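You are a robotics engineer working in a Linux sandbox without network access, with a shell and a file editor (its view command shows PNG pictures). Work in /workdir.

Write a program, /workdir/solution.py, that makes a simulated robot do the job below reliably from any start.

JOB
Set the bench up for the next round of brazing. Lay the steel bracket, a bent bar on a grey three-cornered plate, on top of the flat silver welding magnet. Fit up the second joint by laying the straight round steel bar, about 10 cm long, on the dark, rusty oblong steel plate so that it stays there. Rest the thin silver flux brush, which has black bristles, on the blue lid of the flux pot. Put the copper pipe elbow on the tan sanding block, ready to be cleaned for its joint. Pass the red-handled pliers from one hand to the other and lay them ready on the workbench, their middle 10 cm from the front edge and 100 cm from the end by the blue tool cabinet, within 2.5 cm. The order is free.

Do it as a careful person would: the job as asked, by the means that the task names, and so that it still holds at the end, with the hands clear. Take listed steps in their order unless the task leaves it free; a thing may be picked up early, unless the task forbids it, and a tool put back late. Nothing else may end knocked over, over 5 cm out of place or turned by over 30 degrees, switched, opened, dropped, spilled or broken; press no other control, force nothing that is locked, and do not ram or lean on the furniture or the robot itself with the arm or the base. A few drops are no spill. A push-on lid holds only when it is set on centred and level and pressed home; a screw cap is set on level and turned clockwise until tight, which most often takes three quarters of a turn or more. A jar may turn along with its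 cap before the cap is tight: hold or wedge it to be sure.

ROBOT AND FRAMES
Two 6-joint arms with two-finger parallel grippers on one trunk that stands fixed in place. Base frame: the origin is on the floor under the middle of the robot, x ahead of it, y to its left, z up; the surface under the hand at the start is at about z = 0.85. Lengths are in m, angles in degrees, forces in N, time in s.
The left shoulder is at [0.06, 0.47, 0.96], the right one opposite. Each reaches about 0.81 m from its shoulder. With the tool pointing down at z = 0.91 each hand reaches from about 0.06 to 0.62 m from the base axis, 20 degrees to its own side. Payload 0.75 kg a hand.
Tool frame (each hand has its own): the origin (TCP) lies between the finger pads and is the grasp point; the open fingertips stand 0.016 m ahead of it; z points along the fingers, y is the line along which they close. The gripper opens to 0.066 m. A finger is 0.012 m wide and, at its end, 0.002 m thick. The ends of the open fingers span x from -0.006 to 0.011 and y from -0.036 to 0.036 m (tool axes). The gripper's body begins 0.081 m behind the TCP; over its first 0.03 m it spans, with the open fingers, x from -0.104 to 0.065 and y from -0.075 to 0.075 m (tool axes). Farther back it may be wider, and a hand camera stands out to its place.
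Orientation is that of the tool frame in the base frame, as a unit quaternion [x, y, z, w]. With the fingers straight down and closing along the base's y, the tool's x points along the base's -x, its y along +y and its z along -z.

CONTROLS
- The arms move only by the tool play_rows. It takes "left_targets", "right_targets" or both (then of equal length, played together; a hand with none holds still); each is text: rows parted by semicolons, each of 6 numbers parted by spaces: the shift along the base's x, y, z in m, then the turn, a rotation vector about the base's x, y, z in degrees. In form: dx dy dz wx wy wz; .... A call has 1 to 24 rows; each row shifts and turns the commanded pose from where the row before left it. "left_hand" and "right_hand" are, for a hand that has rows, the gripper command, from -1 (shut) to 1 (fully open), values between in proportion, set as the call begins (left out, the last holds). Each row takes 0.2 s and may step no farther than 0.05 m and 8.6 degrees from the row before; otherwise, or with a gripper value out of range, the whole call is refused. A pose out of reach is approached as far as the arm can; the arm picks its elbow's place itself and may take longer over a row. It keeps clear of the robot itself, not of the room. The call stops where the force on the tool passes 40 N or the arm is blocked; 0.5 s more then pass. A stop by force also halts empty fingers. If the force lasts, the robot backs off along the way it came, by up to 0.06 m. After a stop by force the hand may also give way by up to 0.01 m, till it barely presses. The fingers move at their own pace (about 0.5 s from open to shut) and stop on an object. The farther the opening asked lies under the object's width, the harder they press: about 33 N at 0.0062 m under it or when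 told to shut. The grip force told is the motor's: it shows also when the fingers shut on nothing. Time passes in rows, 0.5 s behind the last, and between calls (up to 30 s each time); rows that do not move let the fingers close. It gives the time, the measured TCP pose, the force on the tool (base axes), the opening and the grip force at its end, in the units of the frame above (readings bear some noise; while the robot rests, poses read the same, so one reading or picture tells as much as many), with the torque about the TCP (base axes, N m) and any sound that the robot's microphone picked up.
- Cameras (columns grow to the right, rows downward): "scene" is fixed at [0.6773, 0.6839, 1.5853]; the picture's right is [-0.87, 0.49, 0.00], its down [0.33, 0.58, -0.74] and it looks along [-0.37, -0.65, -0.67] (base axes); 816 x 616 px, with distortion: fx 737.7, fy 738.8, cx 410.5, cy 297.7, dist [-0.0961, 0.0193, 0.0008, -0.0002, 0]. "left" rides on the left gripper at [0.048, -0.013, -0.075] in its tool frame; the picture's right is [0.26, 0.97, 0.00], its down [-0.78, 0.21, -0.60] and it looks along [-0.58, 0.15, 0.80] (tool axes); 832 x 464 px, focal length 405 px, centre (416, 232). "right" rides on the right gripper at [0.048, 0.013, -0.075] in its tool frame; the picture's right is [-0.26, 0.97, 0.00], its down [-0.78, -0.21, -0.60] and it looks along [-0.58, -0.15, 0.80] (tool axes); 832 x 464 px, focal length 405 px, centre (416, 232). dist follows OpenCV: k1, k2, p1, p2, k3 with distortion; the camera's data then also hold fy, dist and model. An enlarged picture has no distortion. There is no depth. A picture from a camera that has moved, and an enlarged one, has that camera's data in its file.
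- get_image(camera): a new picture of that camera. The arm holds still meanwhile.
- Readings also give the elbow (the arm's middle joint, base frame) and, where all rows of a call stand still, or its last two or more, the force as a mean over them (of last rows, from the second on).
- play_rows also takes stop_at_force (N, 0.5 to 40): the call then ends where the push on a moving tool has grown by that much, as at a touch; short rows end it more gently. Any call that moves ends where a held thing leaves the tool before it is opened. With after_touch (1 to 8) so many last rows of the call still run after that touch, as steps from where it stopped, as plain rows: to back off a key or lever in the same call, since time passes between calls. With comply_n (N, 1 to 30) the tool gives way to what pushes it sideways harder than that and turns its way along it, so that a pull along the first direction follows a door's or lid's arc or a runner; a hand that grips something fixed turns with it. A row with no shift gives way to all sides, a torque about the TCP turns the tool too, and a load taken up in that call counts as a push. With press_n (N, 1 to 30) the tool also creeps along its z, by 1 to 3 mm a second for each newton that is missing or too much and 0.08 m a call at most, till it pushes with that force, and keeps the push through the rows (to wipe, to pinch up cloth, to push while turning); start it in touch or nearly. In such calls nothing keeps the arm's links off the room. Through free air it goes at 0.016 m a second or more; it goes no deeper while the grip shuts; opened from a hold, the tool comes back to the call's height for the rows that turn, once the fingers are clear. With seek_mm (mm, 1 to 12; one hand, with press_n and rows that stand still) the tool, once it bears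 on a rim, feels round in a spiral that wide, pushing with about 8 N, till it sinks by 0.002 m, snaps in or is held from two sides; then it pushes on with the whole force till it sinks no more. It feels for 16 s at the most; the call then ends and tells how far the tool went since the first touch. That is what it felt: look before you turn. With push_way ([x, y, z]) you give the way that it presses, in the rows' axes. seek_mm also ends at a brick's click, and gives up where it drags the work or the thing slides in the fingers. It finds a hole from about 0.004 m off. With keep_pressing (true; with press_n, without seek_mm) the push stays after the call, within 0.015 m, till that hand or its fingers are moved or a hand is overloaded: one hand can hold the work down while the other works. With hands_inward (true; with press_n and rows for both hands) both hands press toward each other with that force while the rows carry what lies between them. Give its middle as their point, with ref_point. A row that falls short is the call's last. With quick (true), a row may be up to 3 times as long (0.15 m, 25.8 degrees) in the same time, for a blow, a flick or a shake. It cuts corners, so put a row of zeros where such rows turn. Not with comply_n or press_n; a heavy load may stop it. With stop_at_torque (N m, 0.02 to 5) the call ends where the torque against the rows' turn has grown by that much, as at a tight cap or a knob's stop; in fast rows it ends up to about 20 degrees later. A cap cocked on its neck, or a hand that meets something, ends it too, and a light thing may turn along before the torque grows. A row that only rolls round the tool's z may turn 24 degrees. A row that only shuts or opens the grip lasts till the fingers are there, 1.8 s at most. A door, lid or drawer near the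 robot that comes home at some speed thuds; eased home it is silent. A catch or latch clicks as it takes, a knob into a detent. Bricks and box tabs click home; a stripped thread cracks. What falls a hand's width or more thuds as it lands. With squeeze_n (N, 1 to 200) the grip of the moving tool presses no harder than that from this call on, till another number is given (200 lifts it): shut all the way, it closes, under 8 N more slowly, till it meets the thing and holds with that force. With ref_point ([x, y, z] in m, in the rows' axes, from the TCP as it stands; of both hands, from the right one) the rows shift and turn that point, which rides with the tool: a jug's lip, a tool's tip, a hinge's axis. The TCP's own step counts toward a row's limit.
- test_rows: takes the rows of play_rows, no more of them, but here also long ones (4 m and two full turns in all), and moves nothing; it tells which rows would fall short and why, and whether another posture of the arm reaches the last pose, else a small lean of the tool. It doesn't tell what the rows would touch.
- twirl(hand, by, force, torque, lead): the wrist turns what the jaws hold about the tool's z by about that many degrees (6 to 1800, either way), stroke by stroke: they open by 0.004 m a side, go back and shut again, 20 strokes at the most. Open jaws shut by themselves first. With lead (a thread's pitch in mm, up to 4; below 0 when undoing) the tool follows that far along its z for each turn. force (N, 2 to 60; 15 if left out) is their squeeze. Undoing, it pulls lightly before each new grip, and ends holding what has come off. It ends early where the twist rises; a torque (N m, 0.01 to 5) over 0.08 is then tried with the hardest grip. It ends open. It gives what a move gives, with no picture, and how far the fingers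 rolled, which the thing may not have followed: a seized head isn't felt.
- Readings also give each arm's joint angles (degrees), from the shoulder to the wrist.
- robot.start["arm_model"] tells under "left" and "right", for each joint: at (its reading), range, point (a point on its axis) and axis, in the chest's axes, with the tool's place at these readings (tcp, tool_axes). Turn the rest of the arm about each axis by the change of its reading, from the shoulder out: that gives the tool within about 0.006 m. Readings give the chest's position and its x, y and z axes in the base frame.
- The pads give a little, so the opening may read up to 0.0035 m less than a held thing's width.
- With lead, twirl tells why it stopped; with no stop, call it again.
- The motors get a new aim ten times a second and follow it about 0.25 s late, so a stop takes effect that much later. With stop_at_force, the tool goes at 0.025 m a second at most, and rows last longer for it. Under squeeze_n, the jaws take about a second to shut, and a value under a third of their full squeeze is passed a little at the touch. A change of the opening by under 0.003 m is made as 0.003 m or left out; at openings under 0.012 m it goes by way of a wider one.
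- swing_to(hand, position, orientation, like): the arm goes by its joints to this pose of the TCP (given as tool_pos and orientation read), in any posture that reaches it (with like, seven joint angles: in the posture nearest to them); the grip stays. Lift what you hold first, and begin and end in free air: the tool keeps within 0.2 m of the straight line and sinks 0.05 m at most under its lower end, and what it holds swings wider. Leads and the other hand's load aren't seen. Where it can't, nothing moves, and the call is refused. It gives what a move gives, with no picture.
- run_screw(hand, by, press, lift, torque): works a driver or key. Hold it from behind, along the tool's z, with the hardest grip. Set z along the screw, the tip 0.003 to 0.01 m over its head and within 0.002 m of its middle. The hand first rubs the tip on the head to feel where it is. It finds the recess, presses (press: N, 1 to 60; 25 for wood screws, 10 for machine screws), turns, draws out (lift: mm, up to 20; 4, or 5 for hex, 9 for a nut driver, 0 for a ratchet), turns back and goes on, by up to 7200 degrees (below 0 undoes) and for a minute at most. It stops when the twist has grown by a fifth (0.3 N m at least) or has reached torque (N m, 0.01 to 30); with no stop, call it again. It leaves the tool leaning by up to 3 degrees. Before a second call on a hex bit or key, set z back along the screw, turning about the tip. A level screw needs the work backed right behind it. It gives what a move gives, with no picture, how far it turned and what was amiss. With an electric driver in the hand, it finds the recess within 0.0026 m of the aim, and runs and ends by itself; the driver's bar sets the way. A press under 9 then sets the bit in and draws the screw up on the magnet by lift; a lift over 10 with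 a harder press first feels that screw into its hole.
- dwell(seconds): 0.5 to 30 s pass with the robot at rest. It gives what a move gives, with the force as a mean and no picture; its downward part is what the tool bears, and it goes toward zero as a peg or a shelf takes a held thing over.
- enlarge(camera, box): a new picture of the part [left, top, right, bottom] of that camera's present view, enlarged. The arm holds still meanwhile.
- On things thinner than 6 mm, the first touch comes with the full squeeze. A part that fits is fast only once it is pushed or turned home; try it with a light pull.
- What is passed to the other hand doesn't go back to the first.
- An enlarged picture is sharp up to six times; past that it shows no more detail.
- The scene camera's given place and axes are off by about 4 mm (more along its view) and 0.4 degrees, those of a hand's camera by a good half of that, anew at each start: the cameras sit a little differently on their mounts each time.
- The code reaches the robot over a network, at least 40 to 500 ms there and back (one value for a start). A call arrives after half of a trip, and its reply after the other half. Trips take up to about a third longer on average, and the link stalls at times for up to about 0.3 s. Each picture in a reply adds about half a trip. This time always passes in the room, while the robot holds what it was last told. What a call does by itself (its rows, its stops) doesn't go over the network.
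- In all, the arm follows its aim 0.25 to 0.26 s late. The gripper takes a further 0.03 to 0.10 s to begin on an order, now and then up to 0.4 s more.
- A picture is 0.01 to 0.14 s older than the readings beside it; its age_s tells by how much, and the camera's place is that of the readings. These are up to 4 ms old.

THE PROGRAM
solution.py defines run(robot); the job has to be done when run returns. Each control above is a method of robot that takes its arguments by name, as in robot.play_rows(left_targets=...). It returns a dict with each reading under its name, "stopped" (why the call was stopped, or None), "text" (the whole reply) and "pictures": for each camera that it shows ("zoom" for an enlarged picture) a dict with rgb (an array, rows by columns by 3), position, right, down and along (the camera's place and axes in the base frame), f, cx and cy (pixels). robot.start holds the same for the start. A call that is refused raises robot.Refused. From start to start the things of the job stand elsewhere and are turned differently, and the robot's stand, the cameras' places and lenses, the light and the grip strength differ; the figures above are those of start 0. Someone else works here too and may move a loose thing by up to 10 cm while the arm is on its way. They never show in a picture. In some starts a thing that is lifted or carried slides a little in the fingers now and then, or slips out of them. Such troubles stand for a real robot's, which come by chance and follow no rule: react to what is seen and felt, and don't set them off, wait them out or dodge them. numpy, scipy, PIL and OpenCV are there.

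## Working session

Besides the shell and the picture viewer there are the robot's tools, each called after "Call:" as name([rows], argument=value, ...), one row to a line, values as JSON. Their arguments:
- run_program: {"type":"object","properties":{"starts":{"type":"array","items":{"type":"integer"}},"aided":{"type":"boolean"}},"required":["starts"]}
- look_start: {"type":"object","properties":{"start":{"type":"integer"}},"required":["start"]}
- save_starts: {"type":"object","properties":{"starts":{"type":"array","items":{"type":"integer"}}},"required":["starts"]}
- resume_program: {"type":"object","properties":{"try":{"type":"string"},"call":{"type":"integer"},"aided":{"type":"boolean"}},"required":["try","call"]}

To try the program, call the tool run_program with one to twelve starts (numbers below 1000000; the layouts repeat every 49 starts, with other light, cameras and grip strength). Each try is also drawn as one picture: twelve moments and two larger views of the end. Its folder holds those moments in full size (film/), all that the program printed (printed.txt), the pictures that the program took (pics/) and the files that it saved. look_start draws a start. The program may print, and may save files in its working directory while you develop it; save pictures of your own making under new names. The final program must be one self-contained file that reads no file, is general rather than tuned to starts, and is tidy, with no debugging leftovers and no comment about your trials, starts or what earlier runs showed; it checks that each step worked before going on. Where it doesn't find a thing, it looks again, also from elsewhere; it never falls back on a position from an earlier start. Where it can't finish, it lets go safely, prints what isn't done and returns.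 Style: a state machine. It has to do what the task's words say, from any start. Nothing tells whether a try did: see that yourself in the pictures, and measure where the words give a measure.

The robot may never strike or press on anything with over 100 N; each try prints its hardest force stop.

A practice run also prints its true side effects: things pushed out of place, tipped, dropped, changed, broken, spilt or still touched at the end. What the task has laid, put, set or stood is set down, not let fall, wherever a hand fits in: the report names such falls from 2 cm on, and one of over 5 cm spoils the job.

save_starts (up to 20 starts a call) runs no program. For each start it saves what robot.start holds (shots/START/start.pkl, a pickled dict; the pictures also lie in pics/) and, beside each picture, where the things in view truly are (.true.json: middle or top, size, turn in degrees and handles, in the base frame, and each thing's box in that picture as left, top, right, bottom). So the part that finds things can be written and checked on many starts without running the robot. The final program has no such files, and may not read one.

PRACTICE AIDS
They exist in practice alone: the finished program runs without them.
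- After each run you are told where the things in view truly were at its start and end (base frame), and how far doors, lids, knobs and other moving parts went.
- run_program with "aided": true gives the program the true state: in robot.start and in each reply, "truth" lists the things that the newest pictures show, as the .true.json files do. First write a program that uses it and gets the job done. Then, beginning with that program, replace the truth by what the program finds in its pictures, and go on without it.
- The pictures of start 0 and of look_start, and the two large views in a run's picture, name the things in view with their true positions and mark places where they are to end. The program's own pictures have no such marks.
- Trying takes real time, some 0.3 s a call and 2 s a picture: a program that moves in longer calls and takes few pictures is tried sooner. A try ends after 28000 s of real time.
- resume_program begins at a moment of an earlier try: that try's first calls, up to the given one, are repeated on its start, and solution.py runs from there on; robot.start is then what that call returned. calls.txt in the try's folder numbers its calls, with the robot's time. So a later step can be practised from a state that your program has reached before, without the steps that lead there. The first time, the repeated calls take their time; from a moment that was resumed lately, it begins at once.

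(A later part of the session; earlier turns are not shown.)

```bash
cd /workdir && wc -l src/*.py && cat src/p2_motion.py
```

```text
    9 src/dev.py
   52 src/exp_grips.py
  614 src/p1_vision.py
  380 src/p2_motion.py
  321 src/p3_plan.py
  451 src/p4_job.py
 1827 total


# ---------------------------------------------------------------------------------------------
# The hand, in mm in the tool frame.

class Mishap(Exception):
    """A step has not gone as planned."""


def tool_axes(yaw, tilt, lean=0.0):
    """Fingers down, their tips swung forward by `tilt` and sideways by `lean`."""
    return Rotation.from_euler("ZXY", (yaw, lean, 180 - tilt), degrees=True).as_matrix()


def prism(*sections):
    """The corners of a body between two sections (x from, x to, y from, y to, z)."""
    return np.array([[[(x, y, z) for y in (y0, y1)] for x in (x0, x1)]
                     for x0, x1, y0, y1, z in sections], float) * MM


def box(x0, x1, y0, y1, z0, z1):
    return prism((x0, x1, y0, y1, z0), (x0, x1, y0, y1, z1))


def skin(corners, spacing):
    """Points all over a prism's faces."""
    blends = []
    for axis in range(3):
        length = np.linalg.norm(np.diff(corners, axis=axis), axis=-1).max()
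        shares = np.linspace(0, 1, int(np.ceil(length / spacing)) + 1)
        blends.append(np.c_[1 - shares, shares])
    points = np.einsum("ai,bj,ck,ijkx->abcx", *blends, corners)
    outer = np.ones(points.shape[:3], bool)
    outer[1:-1, 1:-1, 1:-1] = False
    return points[outer]


FINGER = [prism((-4, 9, 0, 2.5, 16), (-11, 15, 1, 10, -4)),
          prism((-11, 15, 1, 10, -4), (-27, 29, 3, 27, -50)),
          prism((-27, 29, 3, 27, -50), (-22, 22, 3, 27, -76))]
BODY = [box(-30, 30, -77, 77, -75, -110), box(38, 65, -26, 26, -70, -100), box(-32, 32, -32, 32, -110, -235),
        box(-112, -55, -26, 26, -88, -142), box(-55, -30, -15, 15, -112, -140)]
FINGER_SKIN = np.concatenate([skin(part, spacing * MM) for part, spacing in zip(FINGER, (5, 10, 14))])
BODY_SKIN = np.concatenate([skin(part, 15 * MM) for part in BODY])
FINGERTIP = FINGER[0][0].reshape(-1, 3)
WIDEST = 66 * MM


def both_fingers(points, opening):
    points = points.reshape(-1, 3) + (0, opening / 2, 0)
    return [points, points * (1, -1, 1)]


def hand_skin(opening):
    return np.concatenate(both_fingers(FINGER_SKIN, opening) + [BODY_SKIN])


def allowance(points):
    """How far points of the hand may lie from where they are thought to be."""
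    return 1.5 * MM + 0.03 * np.linalg.norm(points, axis=1)


# ---------------------------------------------------------------------------------------------
# The arms.

class Posture:
    """How an arm stands when its readings give this pose."""

    UPPER, FORE, HAND, CRANK = 0.306, 0.300, 0.200, 11.3
    FRICTION = np.array([0.17, 0.42, 0.50, 0.30, 0.33, 0.15])               # degrees
    FRICTION_PER_TORQUE = np.array([0.0, 0.09, 0.0, 0.0, 0.0, 0.0])         # degrees per N m
    SAG = np.array([0.0, 0.175, 0.07, 0.3, 0.3, 0.0])

    def __init__(self, shoulder, pose):
        self.shoulder, self.pose = shoulder, pose
        self.wrist = pose[:3, 3] - self.HAND * pose[:3, 2]
        x, y, z = self.wrist - shoulder
        self.heading, self.span = np.arctan2(y, x), np.sqrt(x * x + y * y + z * z)
        pitch, excess = np.arctan2(np.hypot(x, y), z), self.UPPER ** 2 - self.FORE ** 2
        upper = pitch - np.arccos(np.clip((self.span ** 2 + excess) / (2 * self.UPPER * self.span), -1, 1))
        fore = pitch + np.arccos(np.clip((self.span ** 2 - excess) / (2 * self.FORE * self.span), -1, 1))
        ahead = np.array([np.cos(self.heading), np.sin(self.heading), 0.0])
        self.elbow = shoulder + self.UPPER * (np.sin(upper) * ahead + np.cos(upper) * UP)
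        self.links = np.array([np.cos(fore) * ahead - np.sin(fore) * UP, (-ahead[1], ahead[0], 0.0),
                               np.sin(fore) * ahead + np.cos(fore) * UP])
        local = self.links @ pose[:3, :3]
        self.angles = np.degrees([self.heading, upper, fore - upper, np.arctan2(local[1, 2], local[0, 2]),
                                  np.arccos(np.clip(local[2, 2], -1, 1)),
                                  np.arctan2(local[2, 1], -local[2, 0])]) + (0, -self.CRANK, self.CRANK, 0, 0, 0)

    @classmethod
    def tool_pose(cls, shoulder, angles):
        heading, upper, elbow, twist, bend, roll = angles
        wrist = shoulder + spin("z", heading) @ (cls.UPPER * spin("y", upper + cls.CRANK)[:, 2]
                                                 + cls.FORE * spin("y", upper + elbow)[:, 2])
        axes = spin("ZY", (heading, upper + elbow)) @ spin("ZYZ", (twist, bend, roll))
        return frame(wrist + cls.HAND * axes[:, 2], axes)

    def strain(self):
        """0 for an easy posture, more near a limit, infinite past it."""
        heading, upper, _, twist, bend, roll = self.angles
        room = np.array([(0.590 - self.span) / 0.045, (self.span - 0.16) / 0.08, (68 - upper) / 6,
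                         (upper + 75) / 20, (120 - abs(heading)) / 20, (100 - abs(twist)) / 50,
                         (bend - 12) / 20, (123 - bend) / 10, (168 - abs(roll)) / 25,
                         (np.hypot(*(self.wrist - self.shoulder)[:2]) - 0.12) / 0.08])
        return np.inf if room.min() < 0 else 2 * (np.maximum(1 - room, 0) ** 2).sum()

    def yaw(self):
        """The tool's yaw, counted on through full turns as the last joint goes."""
        about = self.angles[0] - self.angles[5]
        return about + wrap(np.degrees(np.arctan2(-self.pose[0, 1], self.pose[1, 1])) - about)

    def bones(self):
        """Points along the middle of the upper arm and the forearm."""
        return np.r_[np.linspace(self.shoulder, self.elbow, 8), np.linspace(self.elbow, self.wrist, 10)]

    def joints(self):
        """The joints' axes, and a point on each."""
        twist = np.radians(self.angles[3])
        bend_axis = np.cos(twist) * self.links[1] - np.sin(twist) * self.links[0]
        return (np.array([UP, self.links[1], self.links[1], self.links[2], bend_axis, self.pose[:3, 2]]),
                np.array([self.shoulder, self.shoulder, self.elbow] + [self.wrist] * 3))

    def jacobian(self):
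        axes, pivots = self.joints()
        return np.c_[np.cross(axes, self.pose[:3, 3] - pivots), axes].T

    def lag(self, directions):
        """By how many degrees weight and friction keep joints that move so from their commands."""
        axes, pivots = self.joints()
        middles = (self.shoulder + self.elbow) / 2, (self.elbow + self.wrist) / 2, (self.wrist + self.pose[:3, 3]) / 2
        torques = sum(np.cross(middle - pivots, -weight * UP) * (np.arange(6) < borne)[:, None]
                      for middle, weight, borne in zip(middles, (7.8, 7.8, 9.8), (2, 3, 6)))
        torques = (torques * axes).sum(1)
        return directions * (self.FRICTION + self.FRICTION_PER_TORQUE * np.abs(torques)) - self.SAG * torques


def spot_jacobian(camera, spots, pivot):
    """How spots seen on the bench move with a twist of the camera about a pivot."""
    rays = spots - camera
    moves = np.concatenate([np.tile(np.eye(3), (len(spots), 1, 1)),
                            np.cross(np.eye(3), (spots - pivot)[:, None])], 1)
    moves -= moves[..., 2:] * (rays / rays[:, 2:])[:, None]
    return moves[..., :2].transpose(0, 2, 1).reshape(-1, 6)


class Calibration:
    """A Kalman filter for how far the hands are from their readings, and the map from the room.

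    The unknowns are in units of their usual sizes: six for the fixed camera and, for each arm,
    offsets and sags of the joints, a twist of the hand, one of its camera and a passing rest.
    """

    DEGREE = np.radians(1.0)
    SCENE = np.repeat([5 * MM, 0.4 * DEGREE], 3)
    HAND = np.repeat([8 * MM, 0.5 * DEGREE], 3)
    MOUNT = np.repeat([1.5 * MM, 0.25 * DEGREE], 3)
    REST = np.repeat([1.0 * MM, 0.3 * DEGREE], 3)
    NOISE = np.repeat([0.7 * MM, 0.3 * DEGREE], 3)
    PER_ARM = 27

    def __init__(self, scene_position):
        self.scene_position = scene_position
        self.values = np.zeros(6 + 2 * self.PER_ARM)
        self.spread = np.eye(len(self.values))
        self.last = {}

    def map_error(self, spots):
        return -spot_jacobian(self.scene_position, spots, self.scene_position) * self.SCENE

    def on_map(self, spot):
        """Where a spot on the bench lies on the map."""
        return spot + np.r_[self.map_error(spot[None]) @ self.values[:6], 0]

    def kept(self, arm, posture):
        """The share of the passing rest that holds at this posture."""
        change = posture.angles - self.last.get(arm, np.inf)
        return np.exp(-0.5 * (change ** 2).sum() / 25 ** 2)

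    def effects(self, arm, posture, camera):
        """The twist of the tool, or of the tool as its camera tells it, for each unknown."""
        tool, jacobian = posture.pose[:3, 3], posture.jacobian()
        axes = np.kron(np.eye(2), posture.pose[:3, :3])
        spots = np.r_[tool[:2], BENCH_Z] + 0.06 * STAR
        above = np.r_[tool[:2], max(tool[2], BENCH_Z) + 0.08]
        effects = np.zeros((6, len(self.values)))
        effects[:, :6] = np.linalg.lstsq(spot_jacobian(above, spots, tool), self.map_error(spots), None)[0]
        sagging = jacobian[:, [1, 2, 4]]
        effects[:, self.own(arm)] = np.c_[
            jacobian * 2 * self.DEGREE, sagging * sagging[2] * 2 * self.DEGREE, axes * self.HAND,
            axes * self.MOUNT * camera, np.diag(self.REST) * self.kept(arm, posture)]
        return effects

    def own(self, arm):
        first = 6 + self.PER_ARM * (arm.side == "right")
        return slice(first, first + self.PER_ARM)

    def error(self, arm, posture, camera=False, mapped=True):
        first = 0 if mapped else 6
        return self.effects(arm, posture, camera)[:, first:] @ self.values[first:]

    def doubt(self, arm, posture):
        """By how many degrees the camera may be turned from where it is expected."""
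        effects = self.effects(arm, posture, True)[3:]
        return 2.5 * np.degrees(np.sqrt(np.diag(effects @ self.spread @ effects.T).max()))

    def learn(self, arm, camera, fix):
        """Takes in how a fix differs from the camera's pose as read, unless it is far out."""
        posture = arm.posture
        twist = twist_between(posture.pose, fix.view.pose @ np.linalg.inv(camera) @ posture.pose)
        lever = np.eye(6)
        lever[:3, 3:] = np.cross(np.eye(3), posture.pose[:3, 3] - camera[:3, 3]).T
        noise = lever @ fix.spread @ lever.T + np.diag(self.NOISE ** 2)
        kept, stop = np.ones(len(self.values)), self.own(arm).stop
        kept[stop - 6:stop] = self.kept(arm, posture)
        self.values *= kept
        self.spread = self.spread * np.outer(kept, kept) + np.diag(1 - kept ** 2)
        self.last[arm] = posture.angles
        effects = self.effects(arm, posture, True)
        surprise = twist - effects @ self.values
        weight = np.linalg.inv(effects @ self.spread @ effects.T + noise)
        if surprise @ weight @ surprise > 120:
            return False
        gain = self.spread @ effects.T @ weight
        self.values += gain @ surprise
        self.spread -= gain @ effects @ self.spread
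        return True


class Arm:
    """One arm. Its poses are given on the map; only `reading` is as the robot reports it."""

    BRISK, CAREFUL, GENTLE = (0.040, 8.0), (0.022, 6.0), (0.006, 3.0)      # m and degrees a row
    PLAY = np.array([0.08, 0.08, 0.12, 0.25, 0.25, 0.25])                  # no joint turns back for less

    def __init__(self, robot, side, readings, calibration):
        self.robot, self.side, self.readings, self.calibration = robot, side, readings, calibration
        self.shoulder = np.add(readings["chest position"], readings["arm_model"][side]["point"][1])
        self.sign = np.sign(self.shoulder[1])
        camera = View.of(readings["pictures"][side], 1.0)
        self.camera = camera.at(np.linalg.inv(self.reading) @ camera.pose)      # in the tool frame
        self.forget_command()

    @property
    def reading(self):
        axes = Rotation.from_quat(self.readings[f"{self.side}_orientation"]).as_matrix()
        return frame(self.readings[f"{self.side}_tool_pos"], axes)

    @property
    def posture(self):
        return Posture(self.shoulder, self.reading)

    @property
    def pose(self):
        return nudged(self.reading, self.calibration.error(self, self.posture))

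    @property
    def width(self):
        return self.readings[f"{self.side}_width"]

    @property
    def push(self):
        """The upward force on the tool, with the joints' friction."""
        return self.readings[f"{self.side}_contact_force"][2]

    def posture_for(self, pose):
        posture = Posture(self.shoulder, pose)
        for _ in range(2):
            posture = Posture(self.shoulder, nudged(pose, -self.calibration.error(self, posture)))
        return posture

    def way(self, start, end, pace):
        """Poses from one to the other, easing in and out, without passing the last joint's stop."""
        yaws = [Posture(self.shoulder, pose).yaw() for pose in (start, end)]
        first, last = (spin("z", -yaw) @ pose[:3, :3] for yaw, pose in zip(yaws, (start, end)))
        bend = Rotation.from_matrix(last @ first.T).as_rotvec()
        shift, turn = end[:3, 3] - start[:3, 3], yaws[1] - yaws[0]
        rows = max(np.linalg.norm(shift) / pace[0], np.linalg.norm(np.degrees(bend) + turn * UP) / pace[1])
        shares = np.r_[0, 0.4, np.ones(int(rows)), 0.6].cumsum() if rows > 1 else np.arange(2.0)
        return [frame(start[:3, 3] + share * shift,
                      spin("z", yaws[0] + share * turn) @ Rotation.from_rotvec(share * bend).as_matrix() @ first)
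                for share in shares / shares[-1]]

    def play(self, commands, **more):
        """Takes the commanded pose through these poses, in rows that are short enough."""
        rows = []
        for command in commands:
            row = twist_between(self.command, command) * np.repeat([1, np.degrees(1)], 3)
            count = 1 + int(max(np.linalg.norm(row[:3]) / 0.049, np.linalg.norm(row[3:]) / 8.5))
            rows += [" ".join(f"{value:.5f}" for value in row / count)] * count
            self.command = command
        for first in range(0, len(rows), 24):
            targets = {f"{self.side}_targets": ";".join(rows[first:first + 24])}
            self.readings.update(self.robot.play_rows(**targets, **more))
            if self.readings["stopped"]:
                self.forget_command()
                raise Mishap(f"the {self.side} arm stopped: {self.readings['stopped']}")

    def forget_command(self):
        """Takes a guess for the commanded pose."""
        self.directions, self.offsets, self.anchored = np.zeros(6), np.zeros(6), False
        self.command = Posture.tool_pose(self.shoulder, self.posture.angles + self.posture.lag(0))

    def anchor(self):
        """In free air: makes the commanded pose the one that is guessed."""
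        if not self.anchored:
            self.readings.update(self.robot.swing_to(
                hand=self.side, position=self.command[:3, 3].tolist(), like=self.readings[f"{self.side}_joint angles"],
                orientation=Rotation.from_matrix(self.command[:3, :3]).as_quat().tolist()))
            self.anchored = True

    def commands_for(self, poses):
        """What leads the readings through these poses: each joint is commanded ahead by its lag."""
        angles, commands = self.posture.angles, []
        for pose in poses:
            posture = Posture(self.shoulder, pose)
            change = posture.angles - angles
            directions = np.where(np.abs(change) > self.PLAY, np.sign(change), self.directions)
            if not commands and (directions != self.directions).any():
                commands.append(angles + self.posture.lag(directions))
            angles = np.where(change * directions > 0, posture.angles, angles)
            self.directions = directions
            commands.append(angles + posture.lag(directions))
        return [Posture.tool_pose(self.shoulder, command + self.offsets) for command in commands]

    def move(self, goal, pace, tolerance=np.inf):
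        """Goes straight to a pose through free air, and mends up to three times what is left of it."""
        target = self.posture_for(goal).pose
        for _ in range(4):
            self.play(self.commands_for(self.way(self.reading, target, pace)[1:]))
            lag = Posture(self.shoulder, self.command).angles - self.posture.angles
            self.offsets = np.clip(lag - self.posture.lag(self.directions), -2.5, 2.5)
            if np.linalg.norm(twist_between(self.reading, target) * np.repeat([1, 0.1], 3)) < tolerance:
                break

    def touch_down(self, goal):
        """Sinks till the fingertips or the load rest on something. Gives the height over the goal."""
        self.move(shifted(goal, 20 * MM * UP), self.GENTLE, 3 * MM)
        self.move(shifted(goal, 9 * MM * UP), self.GENTLE)
        least = np.clip(np.linalg.norm((goal[:3, 3] - self.shoulder)[:2]) / 200, MM, 2 * MM)
        aim, free, short = self.reading, np.clip(self.push, 6, 10), 0.0
        height = self.pose[2, 3] - goal[2, 3]
        while height > -14 * MM:
            step = np.clip(height - 4 * MM, least, 3 * least)
            aim, before = shifted(aim, -step * UP), height
            self.play(self.commands_for([aim]))
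            height = self.pose[2, 3] - goal[2, 3]
            short += step - (before - height)
            if before - height > 0.8 * MM:
                short = np.clip(short, 0, 0.9 * MM)
            if short > 3 * MM or (short > 0.8 * MM and self.push > free + 6):
                return height
        raise Mishap(f"the {self.side} hand has met no surface")

    def relax(self):
        """Takes most of the push off what the hand rests on, without lifting it."""
        posture = self.posture
        self.play([Posture.tool_pose(self.shoulder, posture.angles + posture.lag(-0.4 * self.directions) + self.offsets)])

    def ease_off(self):
        """Raises the command bit by bit, till the hand just leaves what it presses on."""
        height = self.reading[2, 3]
        command = self.commands_for([shifted(self.reading, 4 * MM * UP)])[-1]
        for short in np.arange(7, -8, -1.5) * MM:
            self.play([shifted(command, -short * UP)])
            if self.reading[2, 3] > height + 0.4 * MM:
                break

    def set_opening(self, opening):
        self.play([self.command] * 3, **{f"{self.side}_hand": float(np.clip(2 * opening / WIDEST - 1, -1, 1))})

    def solids(self, fingers_only=False):
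        """Convex sets of points that cover the arm as it stands."""
        pose, posture = self.pose, self.posture
        solids = [carry(pose, points) for part in FINGER for points in both_fingers(part, self.width)]
        if not fingers_only:
            cube = box(-45, 45, -45, 45, -45, 45).reshape(-1, 3)
            solids += [carry(pose, part.reshape(-1, 3)) for part in BODY]
            solids += [np.r_[cube + posture.elbow, cube + end] for end in (posture.shoulder, posture.wrist)]
        return solids
```

```bash
cd /workdir && cat src/p3_plan.py
```

```text
# ---------------------------------------------------------------------------------------------
# The bench as it is known, and plans for the hands.

SUPPORTS = {BRACKET: MAGNET, BAR: PLATE, ELBOW: BLOCK, PLIERS: None, BRUSH: LID}     # in order of work
OBSTACLES = (BRICK, TORCH)
SEARCH_ORDER = (LID, BLOCK, PLIERS, MAGNET, *OBSTACLES, PLATE, BRACKET, ELBOW, BRUSH, BAR)
FROM_FRONT, FROM_END = 0.10, 1.00           # where the pliers are laid
HOVER = 35 * MM
CRUISE = BENCH_Z + 0.085                    # a hand on its way clears any loose thing at this height


@dataclass
class Grasp:
    arm: Arm
    shape: Shape
    grip: Grip
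    opening: float
    hold: np.ndarray        # the tool's pose in the thing's frame
    cost: float

    @property
    def pad(self):
        """The point between the pads, in the thing's frame."""
        return np.r_[np.multiply(self.grip.point, MM), self.shape.level]

    def load_pose(self):
        return self.arm.pose @ np.linalg.inv(self.hold)

    def hanging(self):
        """Balls that fill the thing as low as it may hang, in its own frame."""
        balls = self.shape.balls[::2].copy()
        balls[:, 2] -= self.shape.droop * np.linalg.norm(balls[:, :2] - self.pad[:2], axis=1)
        return balls

    def over(self, where):
        """The tool's pose with the thing held clear over a place."""
        return shifted(where @ self.hold, max(HOVER, 5 * MM - self.hanging()[:, 2].min()) * UP)


@dataclass
class Plan:
    grasp: Grasp
    place: np.ndarray       # the thing's pose at the end
    cost: float
    taker: Grasp = None     # the other hand's grasp and the thing's pose while it is passed
    meeting: np.ndarray = None


def cheapest(options, rate):
    """The best of (least cost, option) pairs and its cost, with what `rate` adds to that."""
    best, least = None, np.inf
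    for cost, option in sorted(options, key=lambda pair: pair[0]):
        if cost >= least:
            break
        cost += rate(option)
        if cost < least:
            best, least = option, cost
    return best, least


def crowding(gap, wanted):
    """The cost of having less room than is wanted."""
    return np.inf if gap < -3 * MM else 10 * ramp(gap, wanted, -3 * MM) ** 2


def turn_between(first, second):
    return np.degrees(np.linalg.norm(twist_between(first, second)[3:]))


def backed(pose, distance):
    return shifted(pose, -distance * pose[:3, 2])


class Planner:
    def __init__(self, arms):
        self.arms = arms
        self.things = {}        # shape: pose on the map
        self.front = None       # x of the bench's front edge
        self.goal = None        # of the pliers

    def middle(self, shape):
        return carry(self.things[shape], shape.middle)

    def target(self, shape):
        """Where the thing's middle is to lie, or None if that is not known."""
        support = SUPPORTS[shape]
        if support is None:
            return self.goal
        return self.middle(support) + support.top * UP if support in self.things else None

    def gap(self, points, margins, skip=()):
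        """The least distance of points, less their margins, from the things on the bench."""
        low, high = points.min(0) - 0.09, points.max(0) + 0.09
        gaps = [(shape.gaps(pose, points) - margins).min() for shape, pose in self.things.items()
                if shape not in skip and pose[2, 3] + shape.top > low[2]
                and (np.abs(pose[:2, 3].clip(low[:2], high[:2]) - pose[:2, 3]) < shape.radius).all()]
        return min(gaps, default=0.04)

    def room(self, posture, pose, opening, skip=(), load=None):
        """The gap between an arm with its load and what stands about."""
        hand = hand_skin(opening)
        points, margins = carry(pose, hand), allowance(hand)
        gap = min((points[:, 2] - margins)[-len(BODY_SKIN):].min() - BENCH_Z, self.gap(points, margins, skip),
                  self.gap(posture.bones(), 0.05, skip))
        if load:
            balls = load.hanging()
            points = carry(pose @ np.linalg.inv(load.hold), balls[:, :3])
            gap = min(gap, self.gap(points, balls[:, 3] + 3 * MM, skip))
        return gap

    def rate(self, arm, pose, opening, wanted, skip=(), load=None):
        """The cost of having a hand at a pose."""
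        if Posture(arm.shoulder, pose).span > 0.63:
            return np.inf
        posture = arm.posture_for(pose)
        strain = posture.strain()
        if strain == np.inf:
            return strain
        return strain + crowding(self.room(posture, pose, opening, skip, load), wanted)

    def rate_contact(self, grasp, where, skip):
        """The cost of holding a thing where it lies, and of hovering over that."""
        pose = where @ grasp.hold
        cost = self.rate(grasp.arm, pose, grasp.opening, 14 * MM, skip)
        if cost < np.inf:
            cost += 0.5 * grasp.arm.posture_for(grasp.over(where)).strain()
        return cost

    def grasps(self, shape, arm):
        """All ways to take a thing with the fingertips down on what bears it."""
        leans, narrowings = ((0,), (0,)) if shape is PLIERS else ((0, -10, 10), (0, 1))
        for grip, flip, tilt, lean, narrow in itertools.product(
                shape.grips, (-90, 90), (0, 12, -12, 24, -24, 34, -34, 42, 49), leans, narrowings):
            axes = tool_axes(grip.closing + flip, tilt, lean)
            opening = (grip.opening - narrow * 0.4 * (grip.opening - grip.width)) * MM
            height = -(np.concatenate(both_fingers(FINGERTIP, grip.width * MM)) @ axes[2]).min()
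            pad = np.r_[np.multiply(grip.point, MM), shape.level]
            hold = frame(pad + axes[:, 2] * (height - pad[2]) / axes[2, 2], axes)
            hand = hand_skin(opening)
            gap = (shape.gaps(np.eye(4), carry(hold, hand)) - allowance(hand)).min()
            cost = (grip.cost + (tilt / 28) ** 2 + 3 * (tilt > 45) + 0.6 * abs(lean) + 1.5 * narrow
                    + 0.5 * crowding(gap, 4 * MM))
            if cost < np.inf:
                yield Grasp(arm, shape, grip, opening, hold, cost)

    def places(self, shape):
        """The poses in which a thing may end, with their costs."""
        support, target, places = SUPPORTS[shape], self.target(shape), []
        shifts = np.r_[[np.zeros(3)], 12 * MM * STAR, 24 * MM * STAR] if support else np.zeros((1, 3))
        under = self.things[support] if support else np.eye(4)
        for shift in shifts @ under[:3, :3].T:
            if support and support.beside(under, (target + shift)[None])[0] > -22 * MM:
                continue
            for yaw in range(0, 360, 20 if shift.any() else 10):
                axes = spin("z", yaw + yaw_of(under))
                place = frame(target + shift - axes @ shape.middle, axes)
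                points, radii = carry(place, shape.balls[:, :3]), shape.balls[:, 3]
                cost = crowding(self.gap(points, radii + 3 * MM, (shape, support)), 20 * MM)
                if support:
                    overhang = support.beside(under, points) + radii + 6 * MM
                    cost += 600 * np.maximum(overhang, 0).mean() * (support is not LID)
                    cost += 2 * ramp(self.gap(points * (1, 1, 0), radii, (shape, support)), 15 * MM, 0)
                places.append((cost + 150 * np.linalg.norm(shift), place))
        return places

    def place_for(self, grasp, start, places):
        """The best place for a thing that is held so and comes from the pose `start`, and its cost."""
        shape, support = grasp.shape, SUPPORTS[grasp.shape]
        costs, poses = (np.array(column) for column in zip(*places))
        wrists = (poses @ backed(grasp.hold, Posture.HAND))[:, :3, 3]
        costs[np.linalg.norm(wrists - grasp.arm.shoulder, axis=1) > 0.62] = np.inf
        costs += np.abs(wrap(np.degrees(np.arctan2(poses[:, 1, 0], poses[:, 0, 0])) - yaw_of(start))) / 120
        skip = (shape,)
        if poses[0, 2, 3] > BENCH_Z + MM:
            skip = (shape, support)
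            tips = (poses @ np.r_[grasp.pad, 1])[:, :3]
            costs += 3 * ramp(support.beside(self.things[support], tips), -12 * MM, 0)
        return cheapest(zip(costs, poses), lambda place: self.rate_contact(grasp, place, skip))

    def plan(self, shape, arms, places):
        """The best way to take a thing to one of these places with one of these arms, or None."""
        start, ends = self.things[shape], {}

        def rate(grasp):
            cost = self.rate_contact(grasp, start, (shape,))
            if cost < np.inf:
                ends[id(grasp)], more = self.place_for(grasp, start, places)
                cost += more
            return cost

        grasp, cost = cheapest([(grasp.cost, grasp) for arm in arms for grasp in self.grasps(shape, arm)], rate)
        return grasp and Plan(grasp, ends[id(grasp)], cost)

    def onward(self, shape, arms):
        """The grasps, with their costs, by which a thing is best laid down where it is to end."""
        ends, best = self.places(shape), []
        for arm in arms:
            grasps = [(grasp.cost + self.place_for(grasp, np.eye(4), ends)[1], grasp)
                      for grasp in self.grasps(shape, arm)]
            best += sorted(grasps, key=lambda pair: pair[0])[:4]
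        return best

    def plan_relay(self, shape, arms, onward):
        """A way to a free spot on the bench at which one of the onward grasps can be made, or None."""
        spots = []
        for x, y, yaw in itertools.product(np.arange(0.04, 0.25, 0.04), np.arange(-0.25, 0.26, 0.05),
                                           range(0, 360, 45)):
            spot = lying(self.front + 0.04 + x, y, BENCH_Z, yaw)
            points = carry(spot, shape.balls[:, :3])
            cost = crowding(self.gap(points, shape.balls[:, 3] + 10 * MM, (shape,)), 30 * MM)
            if cost < 3 and points[:, 0].min() > self.front + 0.03:
                cost += cheapest(onward, lambda grasp: self.rate_contact(grasp, spot, (shape,)))[1]
                spots.append((cost + 2, spot))
        return self.plan(shape, arms, spots) if spots else None

    def plan_passing(self, shape, giver, start=None):
        """The best way for one hand to hold a thing and for the other to lay it down, or None."""
        taker, = set(self.arms) - {giver}
        picks = [(grasp.cost + (0 if start is None else self.rate_contact(grasp, start, (shape,))), grasp)
                 for grasp in self.grasps(shape, giver)]
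        picks, places, pairs = [pick for pick in picks if pick[0] < np.inf], self.places(shape), []
        for grasp in self.grasps(shape, taker) if picks else ():
            place, cost = self.place_for(grasp, np.eye(4), places)
            pairs += [(first + grasp.cost + cost, Plan(pick, place, 0, grasp)) for first, pick in picks
                      if np.linalg.norm(pick.pad - grasp.pad) > 35 * MM]

        def rate(plan):
            cost = crowding(self.between_hands(plan.grasp, plan.taker), 22 * MM)
            if cost < np.inf:
                plan.meeting, more = self.meeting_for(plan)
                cost += more
            return cost

        plan, cost = cheapest(pairs, rate)
        if plan:
            plan.cost = cost
        return plan

    @staticmethod
    def between_hands(giver, taker):
        """The least gap between two hands while the one comes and the other goes."""
        hand = hand_skin(WIDEST)
        first, second = (np.concatenate([carry(backed(grasp.hold, step), hand) for step in steps])
                         for grasp, steps in ((giver, (0, 0.03)), (taker, (0,))))
        coming = cKDTree(first[:len(hand)]).query(carry(backed(taker.hold, 0.03), hand))[0].min()
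        return min(cKDTree(first).query(second)[0].min(), coming) - 12 * MM

    def meeting_for(self, plan):
        """A pose for the thing, low over the bench, at which both hands can hold it."""
        shape = plan.grasp.shape

        def rate(meeting):
            cost = 0.0
            for grasp, load in ((plan.taker, None), (plan.grasp, plan.grasp)):
                pose = meeting @ grasp.hold
                if cost < np.inf:
                    cost += self.rate(grasp.arm, pose, WIDEST, 25 * MM, (shape,), load)
                if cost < np.inf:
                    cost += 0.5 * grasp.arm.posture_for(backed(pose, 0.06)).strain()
            return cost

        options = [(15 * height + 3 * np.hypot(x, y) + abs(turn) / 90,
                    frame(self.goal + (x, y, height), spin("z", turn) @ plan.place[:3, :3]))
                   for x, y, height, turn in itertools.product(
                       (0.0, 0.04), (0.0, 0.05, 0.10, 0.15), (0.045, 0.07, 0.10), (0, -20, 20, -45, 45))]
        return cheapest(options, rate)

    def viewpoint(self, arm, point, like):
        """A pose, turned much like the given one, from which the hand's camera sees a point."""
        yaw = np.degrees(np.arctan2(-like[0, 1], like[1, 1]))
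        tilt = np.degrees(np.arctan2(-like[2, 0], -like[2, 2]))
        outward = wrap(np.degrees(arm.posture_for(like).heading) - yaw)
        options = []
        for share, lean, slant, distance in itertools.product(
                (0, 0.5, 1), {0, 12, 24, round(tilt)}, (26, 36, 46), (0.20, 0.17, 0.24)):
            axes = tool_axes(yaw + share * outward, lean)
            ray = axes @ spin("y", -slant) @ unit(np.array([0, -5 * arm.camera.pose[1, 3], 1]))
            pose = frame(point - distance * ray - axes @ arm.camera.pose[:3, 3], axes)
            if pose[2, 3] > point[2] + 0.055:
                options.append((share * abs(outward) / 40 + abs(lean - tilt) / 25 + abs(distance - 0.2) * 15
                                + max(lean + slant - 30, 0) / 10, pose))
        return cheapest(options, lambda pose: self.rate(arm, pose, arm.width, 30 * MM))[0]

    def route(self, arm, goal, load):
        """Poses by way of which the hand goes to a goal, as low as is clear of everything."""
        start, opening = arm.pose, arm.width

        def within_reach(pose, height):
            pose = shifted(pose, max(height - pose[2, 3], 0) * UP)
            posture = arm.posture_for(pose)
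            inward = unit((arm.shoulder - posture.wrist) * (1, 1, 0))
            return shifted(pose, 1.3 * max(posture.span - 0.575, 0) * inward)

        def rate(corners):
            cost = 0.0
            for first, second in zip([start] + corners, corners):
                poses = arm.way(first, second, (0.025, 12))
                for before, pose in zip(poses, poses[1:]):
                    posture = arm.posture_for(pose)
                    length = np.linalg.norm(twist_between(before, pose) * np.repeat([1, 0.1], 3))
                    gap = self.room(posture, pose, opening, (), load)
                    cost += length * (25 * crowding(max(gap, -3 * MM), 25 * MM) + 1e4 * max(-gap, 0)
                                      + min(posture.strain(), 300) / 3)
            return cost

        options, lowest = [], min(start[2, 3], goal[2, 3])
        if np.linalg.norm((goal - start)[:2, 3]) > 0.07:
            lowest = max(lowest, CRUISE)
        for rise in np.arange(0, max(1.10 - lowest, 0.01), 0.025):
            up, over = within_reach(start, lowest + rise), within_reach(goal, lowest + rise)
            half = arm.way(up, over, (0.01, 2))
            half = half[len(half) // 2]
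            drawn_in = shifted(half, (min(0.36 - half[0, 3], 0.10), 0, 0))
            options += [(6 * rise, [up, over, goal]), (6 * rise + 2, [up, drawn_in, over, goal])]
        corners, cost = cheapest(options, rate)
        if cost > 40:
            raise Mishap(f"no clear way for the {arm.side} hand")
        return [second for first, second in zip([start] + corners, corners)
                if np.abs(twist_between(first, second)).max() > 1e-4]
```

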